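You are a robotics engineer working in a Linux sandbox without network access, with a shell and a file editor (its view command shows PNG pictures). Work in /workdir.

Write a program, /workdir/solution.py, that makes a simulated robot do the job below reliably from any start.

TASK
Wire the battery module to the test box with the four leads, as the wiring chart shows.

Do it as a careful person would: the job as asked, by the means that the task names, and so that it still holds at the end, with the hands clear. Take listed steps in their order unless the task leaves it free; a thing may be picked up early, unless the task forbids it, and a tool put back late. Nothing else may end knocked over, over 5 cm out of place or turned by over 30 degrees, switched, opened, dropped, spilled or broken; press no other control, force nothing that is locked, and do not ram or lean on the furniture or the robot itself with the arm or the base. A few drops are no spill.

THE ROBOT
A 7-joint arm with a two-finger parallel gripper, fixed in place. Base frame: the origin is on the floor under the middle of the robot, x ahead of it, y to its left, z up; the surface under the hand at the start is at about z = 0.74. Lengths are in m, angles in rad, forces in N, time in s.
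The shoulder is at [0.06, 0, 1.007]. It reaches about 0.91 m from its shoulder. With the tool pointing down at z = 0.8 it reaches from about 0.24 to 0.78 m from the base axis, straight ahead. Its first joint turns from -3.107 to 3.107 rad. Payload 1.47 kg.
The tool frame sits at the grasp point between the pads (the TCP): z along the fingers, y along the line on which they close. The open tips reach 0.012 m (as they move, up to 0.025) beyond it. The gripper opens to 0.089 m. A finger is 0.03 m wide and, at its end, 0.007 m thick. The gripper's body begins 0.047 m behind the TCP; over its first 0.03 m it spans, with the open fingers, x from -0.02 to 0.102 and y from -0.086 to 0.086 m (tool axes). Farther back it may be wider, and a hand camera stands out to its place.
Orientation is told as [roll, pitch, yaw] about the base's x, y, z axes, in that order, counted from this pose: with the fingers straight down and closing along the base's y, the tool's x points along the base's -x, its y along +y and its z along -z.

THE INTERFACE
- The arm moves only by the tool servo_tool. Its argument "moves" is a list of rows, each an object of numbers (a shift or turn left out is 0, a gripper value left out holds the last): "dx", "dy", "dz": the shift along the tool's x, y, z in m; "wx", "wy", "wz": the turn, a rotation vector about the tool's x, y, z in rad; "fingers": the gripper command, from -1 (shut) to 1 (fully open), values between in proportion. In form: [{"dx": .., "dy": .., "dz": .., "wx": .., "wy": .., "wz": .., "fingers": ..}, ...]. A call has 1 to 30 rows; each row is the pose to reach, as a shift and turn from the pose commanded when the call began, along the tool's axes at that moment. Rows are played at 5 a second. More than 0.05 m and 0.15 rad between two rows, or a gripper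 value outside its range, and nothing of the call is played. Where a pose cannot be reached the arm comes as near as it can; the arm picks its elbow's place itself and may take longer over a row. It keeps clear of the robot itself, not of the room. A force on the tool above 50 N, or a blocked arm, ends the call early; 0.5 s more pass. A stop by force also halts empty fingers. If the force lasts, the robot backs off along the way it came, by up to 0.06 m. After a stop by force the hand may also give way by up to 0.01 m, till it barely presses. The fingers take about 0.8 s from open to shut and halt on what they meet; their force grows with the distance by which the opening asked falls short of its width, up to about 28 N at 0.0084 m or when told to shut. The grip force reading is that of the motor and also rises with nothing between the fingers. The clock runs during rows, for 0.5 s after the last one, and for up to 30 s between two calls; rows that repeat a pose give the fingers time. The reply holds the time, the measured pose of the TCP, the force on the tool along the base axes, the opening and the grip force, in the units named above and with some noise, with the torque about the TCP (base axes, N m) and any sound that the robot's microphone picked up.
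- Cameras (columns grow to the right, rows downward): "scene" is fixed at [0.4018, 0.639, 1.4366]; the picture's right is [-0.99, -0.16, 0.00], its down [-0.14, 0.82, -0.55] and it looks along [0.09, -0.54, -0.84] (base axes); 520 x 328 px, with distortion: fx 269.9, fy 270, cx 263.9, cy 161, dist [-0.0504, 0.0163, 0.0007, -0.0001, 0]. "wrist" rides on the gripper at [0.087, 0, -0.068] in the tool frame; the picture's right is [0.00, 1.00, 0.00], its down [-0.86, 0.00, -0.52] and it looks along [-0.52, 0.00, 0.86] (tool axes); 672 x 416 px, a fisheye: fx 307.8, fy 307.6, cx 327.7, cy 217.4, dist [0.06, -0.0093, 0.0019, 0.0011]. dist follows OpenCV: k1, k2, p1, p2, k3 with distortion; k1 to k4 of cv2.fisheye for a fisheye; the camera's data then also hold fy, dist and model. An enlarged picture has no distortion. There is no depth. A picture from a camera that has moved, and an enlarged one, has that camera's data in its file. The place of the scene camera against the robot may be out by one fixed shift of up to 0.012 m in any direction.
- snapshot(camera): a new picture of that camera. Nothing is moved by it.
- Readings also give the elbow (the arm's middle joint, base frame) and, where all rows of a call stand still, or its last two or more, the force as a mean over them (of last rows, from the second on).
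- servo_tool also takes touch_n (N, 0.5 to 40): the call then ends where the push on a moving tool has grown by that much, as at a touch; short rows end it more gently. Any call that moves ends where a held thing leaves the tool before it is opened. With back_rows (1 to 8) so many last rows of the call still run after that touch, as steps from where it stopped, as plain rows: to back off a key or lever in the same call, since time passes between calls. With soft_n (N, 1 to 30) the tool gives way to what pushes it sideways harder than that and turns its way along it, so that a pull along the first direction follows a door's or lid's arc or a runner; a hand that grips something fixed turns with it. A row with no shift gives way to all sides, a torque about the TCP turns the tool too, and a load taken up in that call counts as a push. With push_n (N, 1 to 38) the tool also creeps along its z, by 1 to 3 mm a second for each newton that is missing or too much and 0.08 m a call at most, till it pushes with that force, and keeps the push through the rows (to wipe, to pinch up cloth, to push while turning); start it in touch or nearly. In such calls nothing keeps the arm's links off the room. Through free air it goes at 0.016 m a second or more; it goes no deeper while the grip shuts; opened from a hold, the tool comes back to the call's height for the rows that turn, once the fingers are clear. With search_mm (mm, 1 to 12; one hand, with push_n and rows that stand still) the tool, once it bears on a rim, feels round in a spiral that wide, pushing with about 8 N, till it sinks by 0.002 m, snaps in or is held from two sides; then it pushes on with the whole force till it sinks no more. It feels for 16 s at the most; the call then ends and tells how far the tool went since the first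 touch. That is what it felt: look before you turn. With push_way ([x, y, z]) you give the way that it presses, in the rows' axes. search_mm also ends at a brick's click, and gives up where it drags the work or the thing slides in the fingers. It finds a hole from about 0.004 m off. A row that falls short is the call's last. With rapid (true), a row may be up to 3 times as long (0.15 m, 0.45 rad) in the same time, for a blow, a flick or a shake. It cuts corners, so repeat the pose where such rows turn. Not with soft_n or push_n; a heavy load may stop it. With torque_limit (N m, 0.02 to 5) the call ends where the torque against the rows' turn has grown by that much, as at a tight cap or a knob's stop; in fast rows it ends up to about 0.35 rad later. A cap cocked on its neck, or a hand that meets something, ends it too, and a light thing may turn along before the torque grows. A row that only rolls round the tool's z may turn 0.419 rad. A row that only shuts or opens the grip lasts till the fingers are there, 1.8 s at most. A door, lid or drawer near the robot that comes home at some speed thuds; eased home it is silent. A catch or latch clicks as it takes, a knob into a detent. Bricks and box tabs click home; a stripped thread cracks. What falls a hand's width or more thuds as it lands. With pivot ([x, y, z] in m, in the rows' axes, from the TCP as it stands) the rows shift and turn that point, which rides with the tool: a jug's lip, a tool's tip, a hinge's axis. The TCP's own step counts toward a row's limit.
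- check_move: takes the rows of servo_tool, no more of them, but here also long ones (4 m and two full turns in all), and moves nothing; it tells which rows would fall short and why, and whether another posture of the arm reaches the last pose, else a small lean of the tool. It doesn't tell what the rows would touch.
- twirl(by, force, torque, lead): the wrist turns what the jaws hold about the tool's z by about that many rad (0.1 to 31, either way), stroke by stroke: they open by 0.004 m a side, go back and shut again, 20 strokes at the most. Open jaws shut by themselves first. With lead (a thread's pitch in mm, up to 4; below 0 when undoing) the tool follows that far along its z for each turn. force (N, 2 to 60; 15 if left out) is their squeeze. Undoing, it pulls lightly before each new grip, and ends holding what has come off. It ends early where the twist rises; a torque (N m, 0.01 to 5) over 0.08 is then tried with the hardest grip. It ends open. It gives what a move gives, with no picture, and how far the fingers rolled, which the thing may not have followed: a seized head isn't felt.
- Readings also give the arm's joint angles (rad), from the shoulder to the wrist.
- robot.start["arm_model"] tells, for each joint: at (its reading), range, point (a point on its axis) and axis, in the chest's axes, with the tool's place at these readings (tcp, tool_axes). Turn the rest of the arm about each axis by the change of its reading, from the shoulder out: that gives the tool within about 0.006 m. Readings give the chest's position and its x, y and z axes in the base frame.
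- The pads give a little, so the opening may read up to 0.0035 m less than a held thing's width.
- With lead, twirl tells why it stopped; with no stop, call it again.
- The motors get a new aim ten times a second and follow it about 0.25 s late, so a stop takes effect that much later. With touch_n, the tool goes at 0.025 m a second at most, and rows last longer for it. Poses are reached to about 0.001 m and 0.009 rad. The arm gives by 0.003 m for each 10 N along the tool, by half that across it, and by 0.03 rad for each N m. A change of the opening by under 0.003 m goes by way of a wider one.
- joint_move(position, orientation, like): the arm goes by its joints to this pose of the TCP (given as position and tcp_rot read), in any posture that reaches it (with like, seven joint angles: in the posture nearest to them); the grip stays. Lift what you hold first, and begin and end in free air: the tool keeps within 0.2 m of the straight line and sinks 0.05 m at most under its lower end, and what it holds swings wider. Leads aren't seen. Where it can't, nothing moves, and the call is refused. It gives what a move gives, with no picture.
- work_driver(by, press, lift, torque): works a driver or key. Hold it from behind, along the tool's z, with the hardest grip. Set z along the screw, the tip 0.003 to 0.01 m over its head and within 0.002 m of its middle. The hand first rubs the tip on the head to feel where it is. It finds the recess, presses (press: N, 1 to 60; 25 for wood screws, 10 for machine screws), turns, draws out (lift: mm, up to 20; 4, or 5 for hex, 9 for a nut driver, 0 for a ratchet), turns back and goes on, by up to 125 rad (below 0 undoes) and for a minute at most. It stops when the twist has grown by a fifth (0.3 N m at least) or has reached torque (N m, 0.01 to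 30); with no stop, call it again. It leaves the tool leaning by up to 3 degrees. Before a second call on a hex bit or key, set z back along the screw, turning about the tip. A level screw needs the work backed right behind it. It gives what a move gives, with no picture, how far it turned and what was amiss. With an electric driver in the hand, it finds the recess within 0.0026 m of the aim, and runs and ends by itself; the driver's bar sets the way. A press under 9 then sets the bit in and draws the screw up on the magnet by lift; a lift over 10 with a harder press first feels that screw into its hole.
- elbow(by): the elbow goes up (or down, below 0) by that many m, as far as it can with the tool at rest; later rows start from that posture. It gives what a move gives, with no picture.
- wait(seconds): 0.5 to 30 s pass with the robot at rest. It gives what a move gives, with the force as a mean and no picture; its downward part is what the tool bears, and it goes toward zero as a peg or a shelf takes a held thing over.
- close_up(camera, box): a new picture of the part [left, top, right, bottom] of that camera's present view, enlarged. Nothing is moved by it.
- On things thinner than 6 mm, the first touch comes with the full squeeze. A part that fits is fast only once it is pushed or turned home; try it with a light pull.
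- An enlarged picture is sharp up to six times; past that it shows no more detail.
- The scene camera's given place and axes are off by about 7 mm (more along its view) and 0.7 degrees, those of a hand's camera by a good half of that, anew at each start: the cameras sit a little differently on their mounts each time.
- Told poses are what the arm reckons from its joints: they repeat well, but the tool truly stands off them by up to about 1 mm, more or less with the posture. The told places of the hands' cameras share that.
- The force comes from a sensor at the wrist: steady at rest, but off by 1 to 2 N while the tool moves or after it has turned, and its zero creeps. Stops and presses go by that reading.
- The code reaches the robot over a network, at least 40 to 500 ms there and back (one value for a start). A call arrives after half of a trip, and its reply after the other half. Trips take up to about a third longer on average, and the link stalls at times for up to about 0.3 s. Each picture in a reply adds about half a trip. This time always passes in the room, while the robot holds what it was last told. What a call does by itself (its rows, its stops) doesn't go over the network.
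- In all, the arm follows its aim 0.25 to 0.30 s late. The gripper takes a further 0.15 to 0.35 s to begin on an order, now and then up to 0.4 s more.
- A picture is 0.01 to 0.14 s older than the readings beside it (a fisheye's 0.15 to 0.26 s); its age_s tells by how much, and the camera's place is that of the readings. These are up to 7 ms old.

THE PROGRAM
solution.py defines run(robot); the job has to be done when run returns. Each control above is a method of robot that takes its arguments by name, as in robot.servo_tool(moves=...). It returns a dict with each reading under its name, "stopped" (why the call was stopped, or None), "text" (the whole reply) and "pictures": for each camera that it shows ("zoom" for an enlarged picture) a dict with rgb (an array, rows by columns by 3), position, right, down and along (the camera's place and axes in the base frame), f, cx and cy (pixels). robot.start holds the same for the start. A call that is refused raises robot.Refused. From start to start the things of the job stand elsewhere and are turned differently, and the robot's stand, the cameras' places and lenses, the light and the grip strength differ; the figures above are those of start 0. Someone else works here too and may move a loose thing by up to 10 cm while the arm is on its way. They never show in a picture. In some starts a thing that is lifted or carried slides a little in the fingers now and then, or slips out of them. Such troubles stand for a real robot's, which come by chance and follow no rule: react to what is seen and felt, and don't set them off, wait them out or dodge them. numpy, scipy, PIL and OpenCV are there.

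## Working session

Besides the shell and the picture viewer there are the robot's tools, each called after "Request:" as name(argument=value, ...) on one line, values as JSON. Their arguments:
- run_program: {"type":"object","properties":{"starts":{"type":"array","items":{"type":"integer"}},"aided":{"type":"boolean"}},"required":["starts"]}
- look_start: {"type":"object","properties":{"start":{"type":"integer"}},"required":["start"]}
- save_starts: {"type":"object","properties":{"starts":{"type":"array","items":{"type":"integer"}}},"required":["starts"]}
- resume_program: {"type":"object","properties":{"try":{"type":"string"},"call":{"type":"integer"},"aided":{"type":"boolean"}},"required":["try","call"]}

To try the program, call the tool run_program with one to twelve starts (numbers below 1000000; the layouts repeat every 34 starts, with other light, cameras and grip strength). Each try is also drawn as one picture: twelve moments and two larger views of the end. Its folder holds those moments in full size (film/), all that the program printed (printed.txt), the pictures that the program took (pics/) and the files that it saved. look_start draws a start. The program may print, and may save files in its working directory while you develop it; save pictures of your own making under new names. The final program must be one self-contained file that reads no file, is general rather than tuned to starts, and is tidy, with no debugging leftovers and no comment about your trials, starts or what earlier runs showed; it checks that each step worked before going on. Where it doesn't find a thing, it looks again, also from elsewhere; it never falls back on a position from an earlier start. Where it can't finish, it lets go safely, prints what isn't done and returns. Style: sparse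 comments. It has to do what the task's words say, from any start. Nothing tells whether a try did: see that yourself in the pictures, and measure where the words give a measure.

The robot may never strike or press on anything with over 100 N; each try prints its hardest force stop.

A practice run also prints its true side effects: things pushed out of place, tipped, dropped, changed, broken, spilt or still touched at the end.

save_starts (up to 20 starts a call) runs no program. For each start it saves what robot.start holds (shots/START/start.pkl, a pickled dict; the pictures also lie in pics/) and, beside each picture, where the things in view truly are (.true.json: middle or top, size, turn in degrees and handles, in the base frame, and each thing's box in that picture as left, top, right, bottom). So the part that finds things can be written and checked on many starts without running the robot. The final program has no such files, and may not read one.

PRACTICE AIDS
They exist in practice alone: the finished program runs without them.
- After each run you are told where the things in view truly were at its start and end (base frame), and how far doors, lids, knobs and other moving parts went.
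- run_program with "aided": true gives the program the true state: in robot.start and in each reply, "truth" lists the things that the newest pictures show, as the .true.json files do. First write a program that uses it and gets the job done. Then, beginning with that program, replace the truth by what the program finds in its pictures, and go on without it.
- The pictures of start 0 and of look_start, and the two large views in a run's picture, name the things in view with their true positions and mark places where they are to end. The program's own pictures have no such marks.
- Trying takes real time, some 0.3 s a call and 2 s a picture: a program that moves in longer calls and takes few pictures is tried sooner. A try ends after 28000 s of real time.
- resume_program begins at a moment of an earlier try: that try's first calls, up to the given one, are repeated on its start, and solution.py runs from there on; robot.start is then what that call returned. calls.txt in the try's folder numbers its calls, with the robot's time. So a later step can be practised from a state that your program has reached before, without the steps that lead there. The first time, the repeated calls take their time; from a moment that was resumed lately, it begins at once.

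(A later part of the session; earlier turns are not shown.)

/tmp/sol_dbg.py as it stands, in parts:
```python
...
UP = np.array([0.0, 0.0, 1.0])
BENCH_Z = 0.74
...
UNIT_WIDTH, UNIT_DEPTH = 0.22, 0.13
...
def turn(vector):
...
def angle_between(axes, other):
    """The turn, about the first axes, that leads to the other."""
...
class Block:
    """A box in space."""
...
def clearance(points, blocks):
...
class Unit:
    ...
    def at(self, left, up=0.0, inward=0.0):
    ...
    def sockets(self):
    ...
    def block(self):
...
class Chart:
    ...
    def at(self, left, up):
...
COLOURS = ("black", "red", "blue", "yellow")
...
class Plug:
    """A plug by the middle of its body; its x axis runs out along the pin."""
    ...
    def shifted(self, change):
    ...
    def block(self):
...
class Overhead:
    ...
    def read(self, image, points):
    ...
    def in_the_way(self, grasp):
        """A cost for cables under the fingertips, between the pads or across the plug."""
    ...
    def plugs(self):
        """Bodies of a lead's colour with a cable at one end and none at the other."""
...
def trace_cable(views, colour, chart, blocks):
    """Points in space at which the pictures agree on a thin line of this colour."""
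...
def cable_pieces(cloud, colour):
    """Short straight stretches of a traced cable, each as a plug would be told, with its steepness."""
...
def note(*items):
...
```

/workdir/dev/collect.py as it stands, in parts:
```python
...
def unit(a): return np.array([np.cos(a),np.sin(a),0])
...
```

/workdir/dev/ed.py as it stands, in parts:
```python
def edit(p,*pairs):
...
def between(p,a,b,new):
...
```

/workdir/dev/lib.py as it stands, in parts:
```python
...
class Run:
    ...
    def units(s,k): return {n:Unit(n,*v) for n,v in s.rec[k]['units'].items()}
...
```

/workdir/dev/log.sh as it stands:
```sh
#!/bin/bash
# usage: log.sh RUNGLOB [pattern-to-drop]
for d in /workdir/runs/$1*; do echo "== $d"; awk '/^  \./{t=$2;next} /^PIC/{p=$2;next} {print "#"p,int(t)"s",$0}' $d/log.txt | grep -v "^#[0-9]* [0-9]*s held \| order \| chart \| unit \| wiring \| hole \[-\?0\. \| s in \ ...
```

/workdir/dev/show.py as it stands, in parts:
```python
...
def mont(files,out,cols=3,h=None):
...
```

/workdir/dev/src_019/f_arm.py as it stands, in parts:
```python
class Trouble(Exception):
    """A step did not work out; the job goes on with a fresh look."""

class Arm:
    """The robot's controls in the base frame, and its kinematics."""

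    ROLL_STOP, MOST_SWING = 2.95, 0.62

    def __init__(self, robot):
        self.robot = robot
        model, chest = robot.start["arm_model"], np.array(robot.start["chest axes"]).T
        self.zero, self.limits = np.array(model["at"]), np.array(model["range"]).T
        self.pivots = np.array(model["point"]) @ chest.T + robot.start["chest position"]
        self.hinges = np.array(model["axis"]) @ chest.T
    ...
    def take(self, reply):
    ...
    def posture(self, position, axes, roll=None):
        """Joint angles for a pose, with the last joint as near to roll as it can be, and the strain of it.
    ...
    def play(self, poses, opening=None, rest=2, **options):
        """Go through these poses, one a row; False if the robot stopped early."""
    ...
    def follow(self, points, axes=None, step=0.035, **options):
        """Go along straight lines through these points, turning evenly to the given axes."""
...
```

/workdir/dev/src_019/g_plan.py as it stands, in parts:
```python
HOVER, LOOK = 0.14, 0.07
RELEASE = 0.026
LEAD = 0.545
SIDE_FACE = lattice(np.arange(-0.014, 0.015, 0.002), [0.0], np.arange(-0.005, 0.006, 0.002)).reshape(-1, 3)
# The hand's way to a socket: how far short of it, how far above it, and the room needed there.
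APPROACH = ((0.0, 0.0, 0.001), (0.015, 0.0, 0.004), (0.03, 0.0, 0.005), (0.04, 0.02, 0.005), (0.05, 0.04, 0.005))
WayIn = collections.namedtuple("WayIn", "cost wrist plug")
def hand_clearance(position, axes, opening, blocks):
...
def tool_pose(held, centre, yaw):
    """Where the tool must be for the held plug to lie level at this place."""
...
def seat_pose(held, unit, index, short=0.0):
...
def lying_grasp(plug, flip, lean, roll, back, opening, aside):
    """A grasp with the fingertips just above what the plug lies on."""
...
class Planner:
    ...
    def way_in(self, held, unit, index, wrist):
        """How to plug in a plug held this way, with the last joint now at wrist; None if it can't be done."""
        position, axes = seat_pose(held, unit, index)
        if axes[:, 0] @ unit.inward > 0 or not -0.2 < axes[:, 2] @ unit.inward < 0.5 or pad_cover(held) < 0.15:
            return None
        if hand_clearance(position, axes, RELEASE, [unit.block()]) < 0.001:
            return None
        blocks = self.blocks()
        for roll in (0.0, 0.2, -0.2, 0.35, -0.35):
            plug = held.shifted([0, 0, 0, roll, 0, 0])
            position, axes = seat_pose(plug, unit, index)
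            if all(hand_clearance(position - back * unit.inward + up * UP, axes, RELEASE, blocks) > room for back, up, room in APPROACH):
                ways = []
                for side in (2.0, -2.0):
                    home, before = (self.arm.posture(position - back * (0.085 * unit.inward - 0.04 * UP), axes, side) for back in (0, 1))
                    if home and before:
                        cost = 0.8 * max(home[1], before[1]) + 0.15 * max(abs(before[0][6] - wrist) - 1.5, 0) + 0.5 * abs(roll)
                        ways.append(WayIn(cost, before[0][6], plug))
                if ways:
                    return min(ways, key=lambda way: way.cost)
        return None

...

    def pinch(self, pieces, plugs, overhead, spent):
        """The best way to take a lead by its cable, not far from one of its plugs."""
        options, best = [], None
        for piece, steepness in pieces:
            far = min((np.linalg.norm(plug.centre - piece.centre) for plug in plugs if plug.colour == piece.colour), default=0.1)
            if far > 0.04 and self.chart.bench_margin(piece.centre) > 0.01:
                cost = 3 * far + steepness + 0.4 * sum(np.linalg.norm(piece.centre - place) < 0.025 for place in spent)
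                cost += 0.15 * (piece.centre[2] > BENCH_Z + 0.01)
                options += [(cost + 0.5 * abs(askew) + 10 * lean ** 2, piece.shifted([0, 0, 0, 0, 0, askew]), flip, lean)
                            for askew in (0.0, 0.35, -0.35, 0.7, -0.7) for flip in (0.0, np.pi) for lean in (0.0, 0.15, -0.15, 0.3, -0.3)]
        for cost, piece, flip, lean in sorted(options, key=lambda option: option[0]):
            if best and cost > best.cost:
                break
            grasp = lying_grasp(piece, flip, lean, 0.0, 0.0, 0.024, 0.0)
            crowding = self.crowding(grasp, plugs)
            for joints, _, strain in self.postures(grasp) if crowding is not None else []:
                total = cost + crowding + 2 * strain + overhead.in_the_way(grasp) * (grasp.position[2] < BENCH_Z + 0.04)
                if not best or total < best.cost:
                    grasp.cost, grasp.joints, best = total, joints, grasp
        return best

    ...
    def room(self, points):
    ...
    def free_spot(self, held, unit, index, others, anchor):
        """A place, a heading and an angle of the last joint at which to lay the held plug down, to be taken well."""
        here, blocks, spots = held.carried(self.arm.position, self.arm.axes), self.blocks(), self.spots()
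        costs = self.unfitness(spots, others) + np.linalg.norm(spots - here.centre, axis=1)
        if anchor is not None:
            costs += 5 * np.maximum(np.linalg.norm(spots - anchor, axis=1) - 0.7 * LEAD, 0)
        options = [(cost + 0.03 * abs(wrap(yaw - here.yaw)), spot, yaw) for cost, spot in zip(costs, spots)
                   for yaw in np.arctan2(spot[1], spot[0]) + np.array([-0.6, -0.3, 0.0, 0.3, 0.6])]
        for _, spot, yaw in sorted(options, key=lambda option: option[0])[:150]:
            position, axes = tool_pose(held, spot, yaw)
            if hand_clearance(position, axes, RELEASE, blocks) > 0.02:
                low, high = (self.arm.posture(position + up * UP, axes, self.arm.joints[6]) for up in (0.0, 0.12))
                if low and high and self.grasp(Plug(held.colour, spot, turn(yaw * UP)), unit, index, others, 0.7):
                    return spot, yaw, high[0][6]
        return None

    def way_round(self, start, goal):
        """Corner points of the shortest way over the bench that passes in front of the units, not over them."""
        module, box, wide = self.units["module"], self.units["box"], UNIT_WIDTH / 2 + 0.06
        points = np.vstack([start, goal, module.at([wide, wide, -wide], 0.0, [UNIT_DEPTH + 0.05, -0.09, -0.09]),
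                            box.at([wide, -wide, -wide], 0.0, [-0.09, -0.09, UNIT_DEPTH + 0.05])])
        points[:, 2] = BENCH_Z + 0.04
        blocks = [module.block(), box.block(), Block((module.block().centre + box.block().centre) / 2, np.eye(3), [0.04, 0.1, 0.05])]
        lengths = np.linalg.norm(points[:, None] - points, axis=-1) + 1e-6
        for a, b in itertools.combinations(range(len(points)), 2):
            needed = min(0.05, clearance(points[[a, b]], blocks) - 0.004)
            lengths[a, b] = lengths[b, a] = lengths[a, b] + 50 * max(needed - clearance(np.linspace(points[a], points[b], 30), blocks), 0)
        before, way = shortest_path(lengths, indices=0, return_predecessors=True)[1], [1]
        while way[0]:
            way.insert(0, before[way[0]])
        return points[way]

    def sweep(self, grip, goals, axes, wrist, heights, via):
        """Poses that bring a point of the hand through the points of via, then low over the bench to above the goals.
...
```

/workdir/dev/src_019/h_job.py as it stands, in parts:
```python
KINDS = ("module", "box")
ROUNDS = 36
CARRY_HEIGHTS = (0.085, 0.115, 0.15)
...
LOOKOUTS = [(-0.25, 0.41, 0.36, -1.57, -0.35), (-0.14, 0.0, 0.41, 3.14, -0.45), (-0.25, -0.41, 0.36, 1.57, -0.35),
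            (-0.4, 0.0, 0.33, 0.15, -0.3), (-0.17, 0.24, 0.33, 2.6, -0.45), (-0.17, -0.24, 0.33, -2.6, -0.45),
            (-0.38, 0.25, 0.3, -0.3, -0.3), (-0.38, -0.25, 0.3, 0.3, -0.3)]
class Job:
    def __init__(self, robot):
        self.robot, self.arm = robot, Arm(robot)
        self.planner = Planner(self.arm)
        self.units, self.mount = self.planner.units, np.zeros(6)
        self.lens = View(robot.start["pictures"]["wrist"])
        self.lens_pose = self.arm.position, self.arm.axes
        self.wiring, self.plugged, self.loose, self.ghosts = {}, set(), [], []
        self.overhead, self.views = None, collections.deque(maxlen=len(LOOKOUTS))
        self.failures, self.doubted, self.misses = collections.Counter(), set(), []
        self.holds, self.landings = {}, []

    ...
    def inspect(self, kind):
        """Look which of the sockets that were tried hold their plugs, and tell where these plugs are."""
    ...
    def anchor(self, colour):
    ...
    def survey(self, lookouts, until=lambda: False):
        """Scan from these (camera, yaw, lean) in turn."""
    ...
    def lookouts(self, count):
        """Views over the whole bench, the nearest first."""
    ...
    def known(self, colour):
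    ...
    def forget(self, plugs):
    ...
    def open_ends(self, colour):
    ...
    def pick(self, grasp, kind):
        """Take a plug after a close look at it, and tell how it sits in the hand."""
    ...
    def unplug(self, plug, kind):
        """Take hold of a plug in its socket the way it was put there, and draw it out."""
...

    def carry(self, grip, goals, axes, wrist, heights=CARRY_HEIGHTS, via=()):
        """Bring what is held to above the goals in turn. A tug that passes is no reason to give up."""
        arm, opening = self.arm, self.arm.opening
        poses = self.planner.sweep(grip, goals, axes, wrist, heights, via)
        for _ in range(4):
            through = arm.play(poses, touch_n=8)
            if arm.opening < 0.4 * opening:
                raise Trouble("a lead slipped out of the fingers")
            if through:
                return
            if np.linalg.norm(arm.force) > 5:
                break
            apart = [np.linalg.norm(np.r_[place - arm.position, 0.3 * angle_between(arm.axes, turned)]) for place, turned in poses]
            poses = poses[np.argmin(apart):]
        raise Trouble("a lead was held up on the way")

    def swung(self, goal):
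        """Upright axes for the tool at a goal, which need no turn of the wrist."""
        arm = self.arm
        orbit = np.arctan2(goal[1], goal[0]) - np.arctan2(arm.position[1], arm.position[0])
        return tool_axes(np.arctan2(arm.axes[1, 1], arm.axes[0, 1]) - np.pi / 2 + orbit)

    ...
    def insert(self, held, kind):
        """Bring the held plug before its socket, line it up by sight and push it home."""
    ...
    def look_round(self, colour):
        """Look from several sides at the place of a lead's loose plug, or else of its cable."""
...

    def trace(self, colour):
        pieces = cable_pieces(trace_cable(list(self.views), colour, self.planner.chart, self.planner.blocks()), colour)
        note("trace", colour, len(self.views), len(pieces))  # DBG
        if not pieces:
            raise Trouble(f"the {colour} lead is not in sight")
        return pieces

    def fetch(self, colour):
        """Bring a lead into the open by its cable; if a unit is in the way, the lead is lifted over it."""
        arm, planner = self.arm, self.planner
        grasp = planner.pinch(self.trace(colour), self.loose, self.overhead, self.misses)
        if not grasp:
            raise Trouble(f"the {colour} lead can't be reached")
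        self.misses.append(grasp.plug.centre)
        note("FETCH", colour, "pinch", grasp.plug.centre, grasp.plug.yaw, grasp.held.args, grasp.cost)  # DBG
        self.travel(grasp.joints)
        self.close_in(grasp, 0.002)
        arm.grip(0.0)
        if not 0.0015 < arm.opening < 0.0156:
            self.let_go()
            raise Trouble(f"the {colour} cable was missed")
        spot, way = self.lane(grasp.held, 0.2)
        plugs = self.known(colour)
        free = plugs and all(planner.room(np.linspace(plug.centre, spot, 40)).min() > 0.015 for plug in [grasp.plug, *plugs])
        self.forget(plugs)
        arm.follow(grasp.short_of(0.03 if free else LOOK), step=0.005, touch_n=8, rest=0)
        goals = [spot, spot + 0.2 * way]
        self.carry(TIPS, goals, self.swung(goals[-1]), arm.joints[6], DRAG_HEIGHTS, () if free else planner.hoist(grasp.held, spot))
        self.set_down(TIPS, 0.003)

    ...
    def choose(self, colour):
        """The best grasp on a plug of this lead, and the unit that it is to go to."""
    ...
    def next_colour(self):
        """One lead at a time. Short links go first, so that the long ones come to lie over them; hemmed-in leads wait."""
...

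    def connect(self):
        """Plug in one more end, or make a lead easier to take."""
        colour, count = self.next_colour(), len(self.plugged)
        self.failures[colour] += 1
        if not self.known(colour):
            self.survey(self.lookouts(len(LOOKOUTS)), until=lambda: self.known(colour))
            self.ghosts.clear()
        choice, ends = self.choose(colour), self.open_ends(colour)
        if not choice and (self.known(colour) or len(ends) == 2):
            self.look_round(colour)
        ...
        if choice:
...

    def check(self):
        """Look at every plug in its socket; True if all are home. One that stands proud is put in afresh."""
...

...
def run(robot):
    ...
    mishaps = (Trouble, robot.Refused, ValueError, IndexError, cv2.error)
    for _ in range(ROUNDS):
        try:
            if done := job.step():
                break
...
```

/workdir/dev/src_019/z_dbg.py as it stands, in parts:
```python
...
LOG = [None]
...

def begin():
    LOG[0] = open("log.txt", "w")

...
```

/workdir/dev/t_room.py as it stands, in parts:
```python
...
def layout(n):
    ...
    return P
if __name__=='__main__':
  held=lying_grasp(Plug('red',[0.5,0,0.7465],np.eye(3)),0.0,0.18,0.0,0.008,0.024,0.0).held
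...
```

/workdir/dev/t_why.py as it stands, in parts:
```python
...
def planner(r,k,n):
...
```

View /workdir/dev/img/o.png

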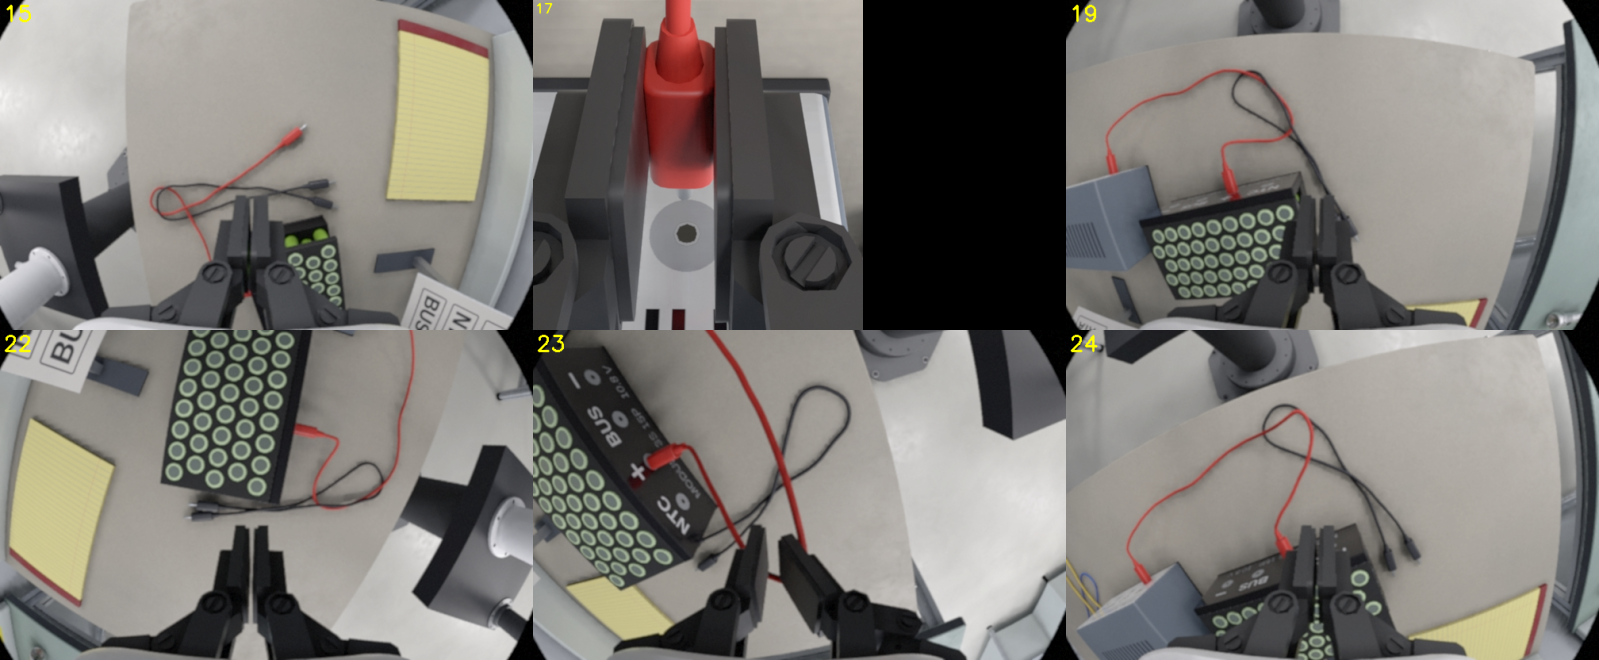

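```bash
cd /workdir; cat > /tmp/e.py <<'E'
exec(open('/workdir/dev/ed.py').read())
edit('g_plan.py',
("(0.04, 0.02, 0.005), (0.05, 0.04, 0.005))","(0.04, 0.025, 0.004), (0.05, 0.07, 0.005))"),
("RELEASE = 0.026\n","RELEASE, HOLDING = 0.026, 0.014\n"),
("""        for roll in (0.0, 0.2, -0.2, 0.35, -0.35):
            plug = held.shifted([0, 0, 0, roll, 0, 0])
            position, axes = seat_pose(plug, unit, index)
            if all(hand_clearance(position - back * unit.inward + up * UP, axes, RELEASE, blocks) > room for back, up, room in APPROACH):
""","""        for opening, roll in itertools.product((RELEASE, HOLDING), (0.0, 0.2, -0.2, 0.35, -0.35, 0.5, -0.5)):
            plug = held.shifted([0, 0, 0, roll, 0, 0])
            position, axes = seat_pose(plug, unit, index)
            if all(hand_clearance(position - back * unit.inward + up * UP, axes, opening, blocks) > room for back, up, room in APPROACH):
"""),
("""    def pinch(self, pieces, plugs, overhead, spent):
        \"\"\"The best way to take a lead by its cable, not far from one of its plugs.\"\"\"""",
"""    def pinch(self, pieces, plugs, foreign, spent):
        \"\"\"The best way to take a lead by its cable, not far from one of its plugs and away from the points of other leads.\"\"\""""),
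("""                cost += 0.15 * (piece.centre[2] > BENCH_Z + 0.01)
""","""                beside = np.linalg.norm((foreign - piece.centre) * [1, 1, 0.3], axis=1).min(initial=1.0)
                cost += 0.15 * (piece.centre[2] > BENCH_Z + 0.01) + 60 * max(0.035 - beside, 0)
"""),
("total = cost + crowding + 2 * strain + overhead.in_the_way(grasp) * (grasp.position[2] < BENCH_Z + 0.04)","total = cost + crowding + 2 * strain"),
("""        for _, spot, yaw in sorted(options, key=lambda option: option[0])[:150]:
            position, axes = tool_pose(held, spot, yaw)
            if hand_clearance(position, axes, RELEASE, blocks) > 0.02:
                low, high = (self.arm.posture(position + up * UP, axes, self.arm.joints[6]) for up in (0.0, 0.12))
                if low and high and self.grasp(Plug(held.colour, spot, turn(yaw * UP)), unit, index, others, 0.7):
                    return spot, yaw, high[0][6]
        return None
""","""        usable = []
        for _, spot, yaw in sorted(options, key=lambda option: option[0])[:150]:
            position, axes = tool_pose(held, spot, yaw)
            if len(usable) < 15 and hand_clearance(position, axes, RELEASE, blocks) > 0.02:
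                low, high = (self.arm.posture(position + up * UP, axes, self.arm.joints[6]) for up in (0.0, 0.12))
                if low and high:
                    usable.append((spot, yaw, high[0][6]))
                    if self.grasp(Plug(held.colour, spot, turn(yaw * UP)), unit, index, others, 0.7):
                        return usable[-1]
        return usable[0] if usable else None
"""),
("""        points = np.vstack([start, goal, module.at([wide, wide, -wide], 0.0, [UNIT_DEPTH + 0.05, -0.09, -0.09]),
                            box.at([wide, -wide, -wide], 0.0, [-0.09, -0.09, UNIT_DEPTH + 0.05])])
        points[:, 2] = BENCH_Z + 0.04
        blocks = [module.block(), box.block(), Block((module.block().centre + box.block().centre) / 2, np.eye(3), [0.04, 0.1, 0.05])]
""","""        blocks = [module.block(), box.block(), Block((module.block().centre + box.block().centre) / 2, np.eye(3), [0.03, 0.1, 0.05])]
        corners = [*module.at([wide, wide, -wide / 2, -wide], 0.0, [UNIT_DEPTH + 0.05, -0.09, -0.09, -0.09]),
                   *box.at([wide, wide / 2, -wide, -wide], 0.0, [-0.09, -0.09, -0.09, UNIT_DEPTH + 0.05])]
        points = np.vstack([start, goal, *(corner for corner in corners if clearance(corner, blocks) > 0.055)])
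        points[:, 2] = BENCH_Z + 0.04
"""))
edit('f_arm.py',('''

class Arm:''','''

class Snag(Trouble):
    """The lead in the hand is caught on something."""


class Arm:'''))
between('h_job.py',"    def carry(self","    def swung(",'''    def carry(self, grip, goals, axes, wrist, heights=CARRY_HEIGHTS, via=()):
        """Bring what is held to above the goals in turn. At a tug that does not pass, go back a little."""
        arm, opening, done, tugs = self.arm, self.arm.opening, 0, []
        poses = [(arm.position, arm.axes), *self.planner.sweep(grip, goals, axes, wrist, heights, via)]
        while True:
            through = arm.play(poses[done:], touch_n=8)
            if arm.opening < 0.4 * opening:
                raise Trouble("a lead slipped out of the fingers")
            if through:
                return
            done += np.argmin([np.linalg.norm(np.r_[place - arm.position, 0.3 * angle_between(arm.axes, turned)])
                               for place, turned in poses[done:]])
            if np.linalg.norm(arm.force) > 5 or len(tugs) > 2 or any(np.linalg.norm(arm.position - tug) < 0.03 for tug in tugs):
                break
            tugs.append(arm.position)
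        self.doubted.update(KINDS)
        places, turns = zip(*poses[max(done - 4, 0):max(done, 1)])
        arm.follow(places[::-1], turns[0], step=0.02, touch_n=8)
        raise Snag("a lead is caught on something")

''')
between('h_job.py',"    def connect(self","    def check(",'''    def search(self, colour):
        """Choose a grasp, looking about first if need be."""
        if not self.known(colour):
            self.survey(self.lookouts(len(LOOKOUTS)), until=lambda: self.known(colour))
            self.ghosts.clear()
        choice = self.choose(colour)
        if not choice and (self.known(colour) or len(self.open_ends(colour)) == 2):
            self.look_round(colour)
            choice = self.choose(colour)
        return choice

    def redo(self, colour):
        """Free a half-connected lead: unplug it, lift it clear by that end, and plug it in again."""
        kind = next(kind for kind in KINDS if (colour, kind) in self.plugged)
        for plug in self.inspect(kind):
            if plug.colour == colour:
                self.forget(self.known(colour))
                self.insert(self.unplug(plug, kind), kind)

    def connect(self):
        """Plug in one more end, or make a lead easier to take."""
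        colour, count = self.next_colour(), len(self.plugged)
        self.failures[colour] += 1
        tied = self.anchor(colour) is not None
        stuck = tied and (self.caught == colour or self.failures[colour] % 5 == 4)
        choice, self.caught = None if stuck else self.search(colour), None
        try:
            if choice:
                grasp, kind = choice
                note("CHOICE", colour, kind, grasp.plug.centre, grasp.held.args, grasp.cost, grasp.direct)  # DBG
                self.insert(self.pick(grasp, kind), kind)
            elif tied:
                self.redo(colour)
            else:
                self.fetch(colour)
        except Snag:
            self.caught = colour
            raise
        if len(self.plugged) > count:
            self.failures[colour] = 0

''')
edit('h_job.py',("self.holds, self.landings = {}, []","self.holds, self.landings, self.caught = {}, [], None"),
("""        pieces = cable_pieces(trace_cable(list(self.views), colour, self.planner.chart, self.planner.blocks()), colour)
""","""        pieces = cable_pieces(self.cable_points(colour), colour)
"""),
("    def trace(self, colour):","""    def cable_points(self, colour):
        return trace_cable(list(self.views), colour, self.planner.chart, self.planner.blocks())

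    def trace(self, colour):"""),
("""        grasp = planner.pinch(self.trace(colour), self.loose, self.overhead, self.misses)
""","""        foreign = np.vstack([self.cable_points(other) for other in COLOURS if other != colour])
        grasp = planner.pinch(self.trace(colour), self.loose, foreign, self.misses)
"""))
E
python3 /tmp/e.py; cat > dev/t_way.py <<'E'
exec(open('/workdir/dev/t_room.py').read().split("if __name__")[0])
held=lying_grasp(Plug('red',[0.5,0,0.7465],np.eye(3)),0.0,0.18,0.0,0.008,0.024,0.0).held
ims=[]
for n in range(34):
    P=layout(n)
    if len(P.units)<2: continue
    out='';im=np.full((260,360,3),255,np.uint8);px=lambda p:(int(180-p[1]*330),int(330-p[0]*330))
    for u in P.units.values(): cv2.fillPoly(im,[np.array([px(u.at(a,0,b)) for a,b in((.11,0),(.11,.13),(-.11,.13),(-.11,0))])],(170,170,170))
    for kind in KINDS:
      for i in range(4):
        P.seats=[(k,j) for k in KINDS for j in range(4) if (k,j)!=(kind,i)];u=P.units[kind]
        w=P.way_in(held,u,i,2.5);out+=f' {w.cost:.2f}' if w else ' NONE'
        if i in(0,3):
          for st in ([.62,.33,.8],[.75,.2,.8],[.7,-.4,.8],[.82,-.15,.8]):
            if P.room(np.array(st))>0.01:
              way=P.way_round(np.array(st),u.sockets()[i]-0.065*u.inward);cv2.polylines(im,[np.array([px(p) for p in way])],False,(0,0,200),1,cv2.LINE_AA)
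    cv2.putText(im,str(n),(4,20),0,0.6,(0,0,0),1);ims.append(im[30:]if 0 else im);print(n,out)
mont(ims,OUT,5,200)
E
python3 dev/t_way.py
```

```text
1  0.55 0.35 0.18 0.88 0.14 0.03 0.00 0.00
2  0.53 0.55 0.37 0.20 0.24 0.54 0.49 0.36
5  0.40 0.26 0.12 0.00 0.09 0.00 0.00 0.00
7  0.47 0.33 0.18 0.04 0.00 0.00 0.00 0.00
8  0.00 0.00 0.00 0.00 0.10 0.07 0.00 0.00
9  0.52 0.54 0.48 0.34 0.00 0.00 0.00 0.00
14  0.53 0.55 0.42 0.30 0.34 0.22 0.12 0.02
15  0.54 0.43 0.26 0.10 0.40 0.55 0.38 0.24
16  0.26 0.09 0.00 0.00 0.12 0.25 0.12 0.01
19  0.37 0.21 0.07 0.48 0.00 0.00 0.00 0.00
20  0.27 0.13 0.00 0.00 0.12 0.02 0.00 0.00
21  0.00 0.00 0.00 0.38 0.06 0.00 0.00 0.00
22  0.00 0.00 0.00 0.00 0.10 0.02 0.00 0.00
24  0.48 0.38 0.28 0.16 0.31 0.20 0.10 0.00
26  0.23 0.13 0.05 0.00 0.54 0.49 0.40 0.30
28  0.45 0.32 0.18 0.06 0.05 0.00 0.00 0.00
29  0.00 0.00 0.00 0.00 0.10 0.04 0.00 0.00
30  0.11 0.00 0.00 0.27 0.00 0.00 0.00 0.00
32  0.52 0.53 0.55 0.41 0.00 0.00 0.00 0.00
33  0.35 0.19 0.04 0.00 0.24 0.37 0.23 0.10
```

View /workdir/dev/img/o.png

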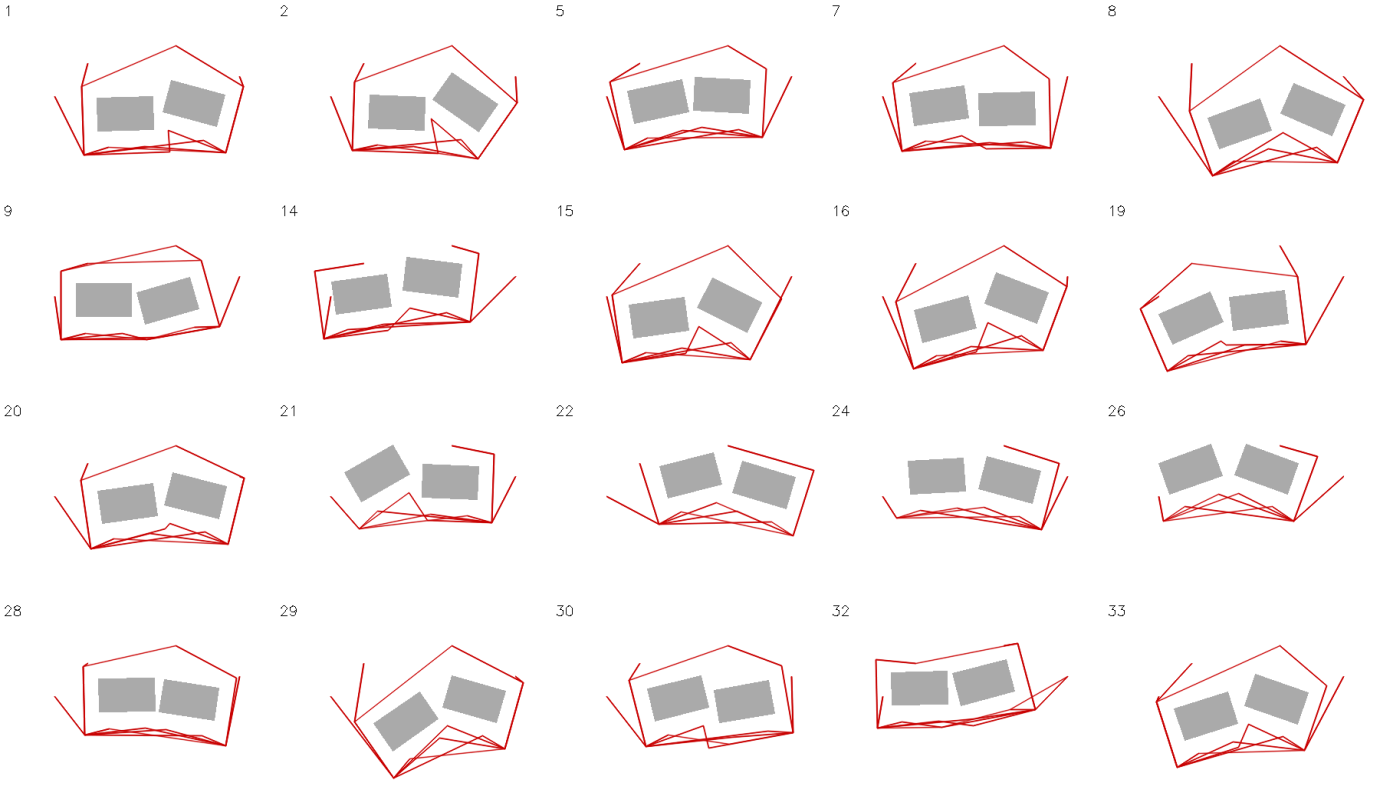

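```bash
cd /workdir; cat > /tmp/e.py <<'E'
exec(open('/workdir/dev/ed.py').read())
edit('h_job.py',("    for _ in range(ROUNDS):\n","    for _ in range(ROUNDS):\n        if late(): break  # DBG\n"))
edit('z_dbg.py',("def begin():\n","def late():\n    import time\n    note('clock', int(time.time() - LOG[1]), int(time.process_time()))\n    return time.time() - LOG[1] > 3300\n\n\ndef begin():\n    LOG.append(__import__('time').time())\n"))
E
python3 /tmp/e.py; sed -i 's/| order /| clock \\| order /' dev/log.sh; python3 dev/build.py; python3 -c "import solution"; cp -r src dev/src_020
```

```text
(no output)
```

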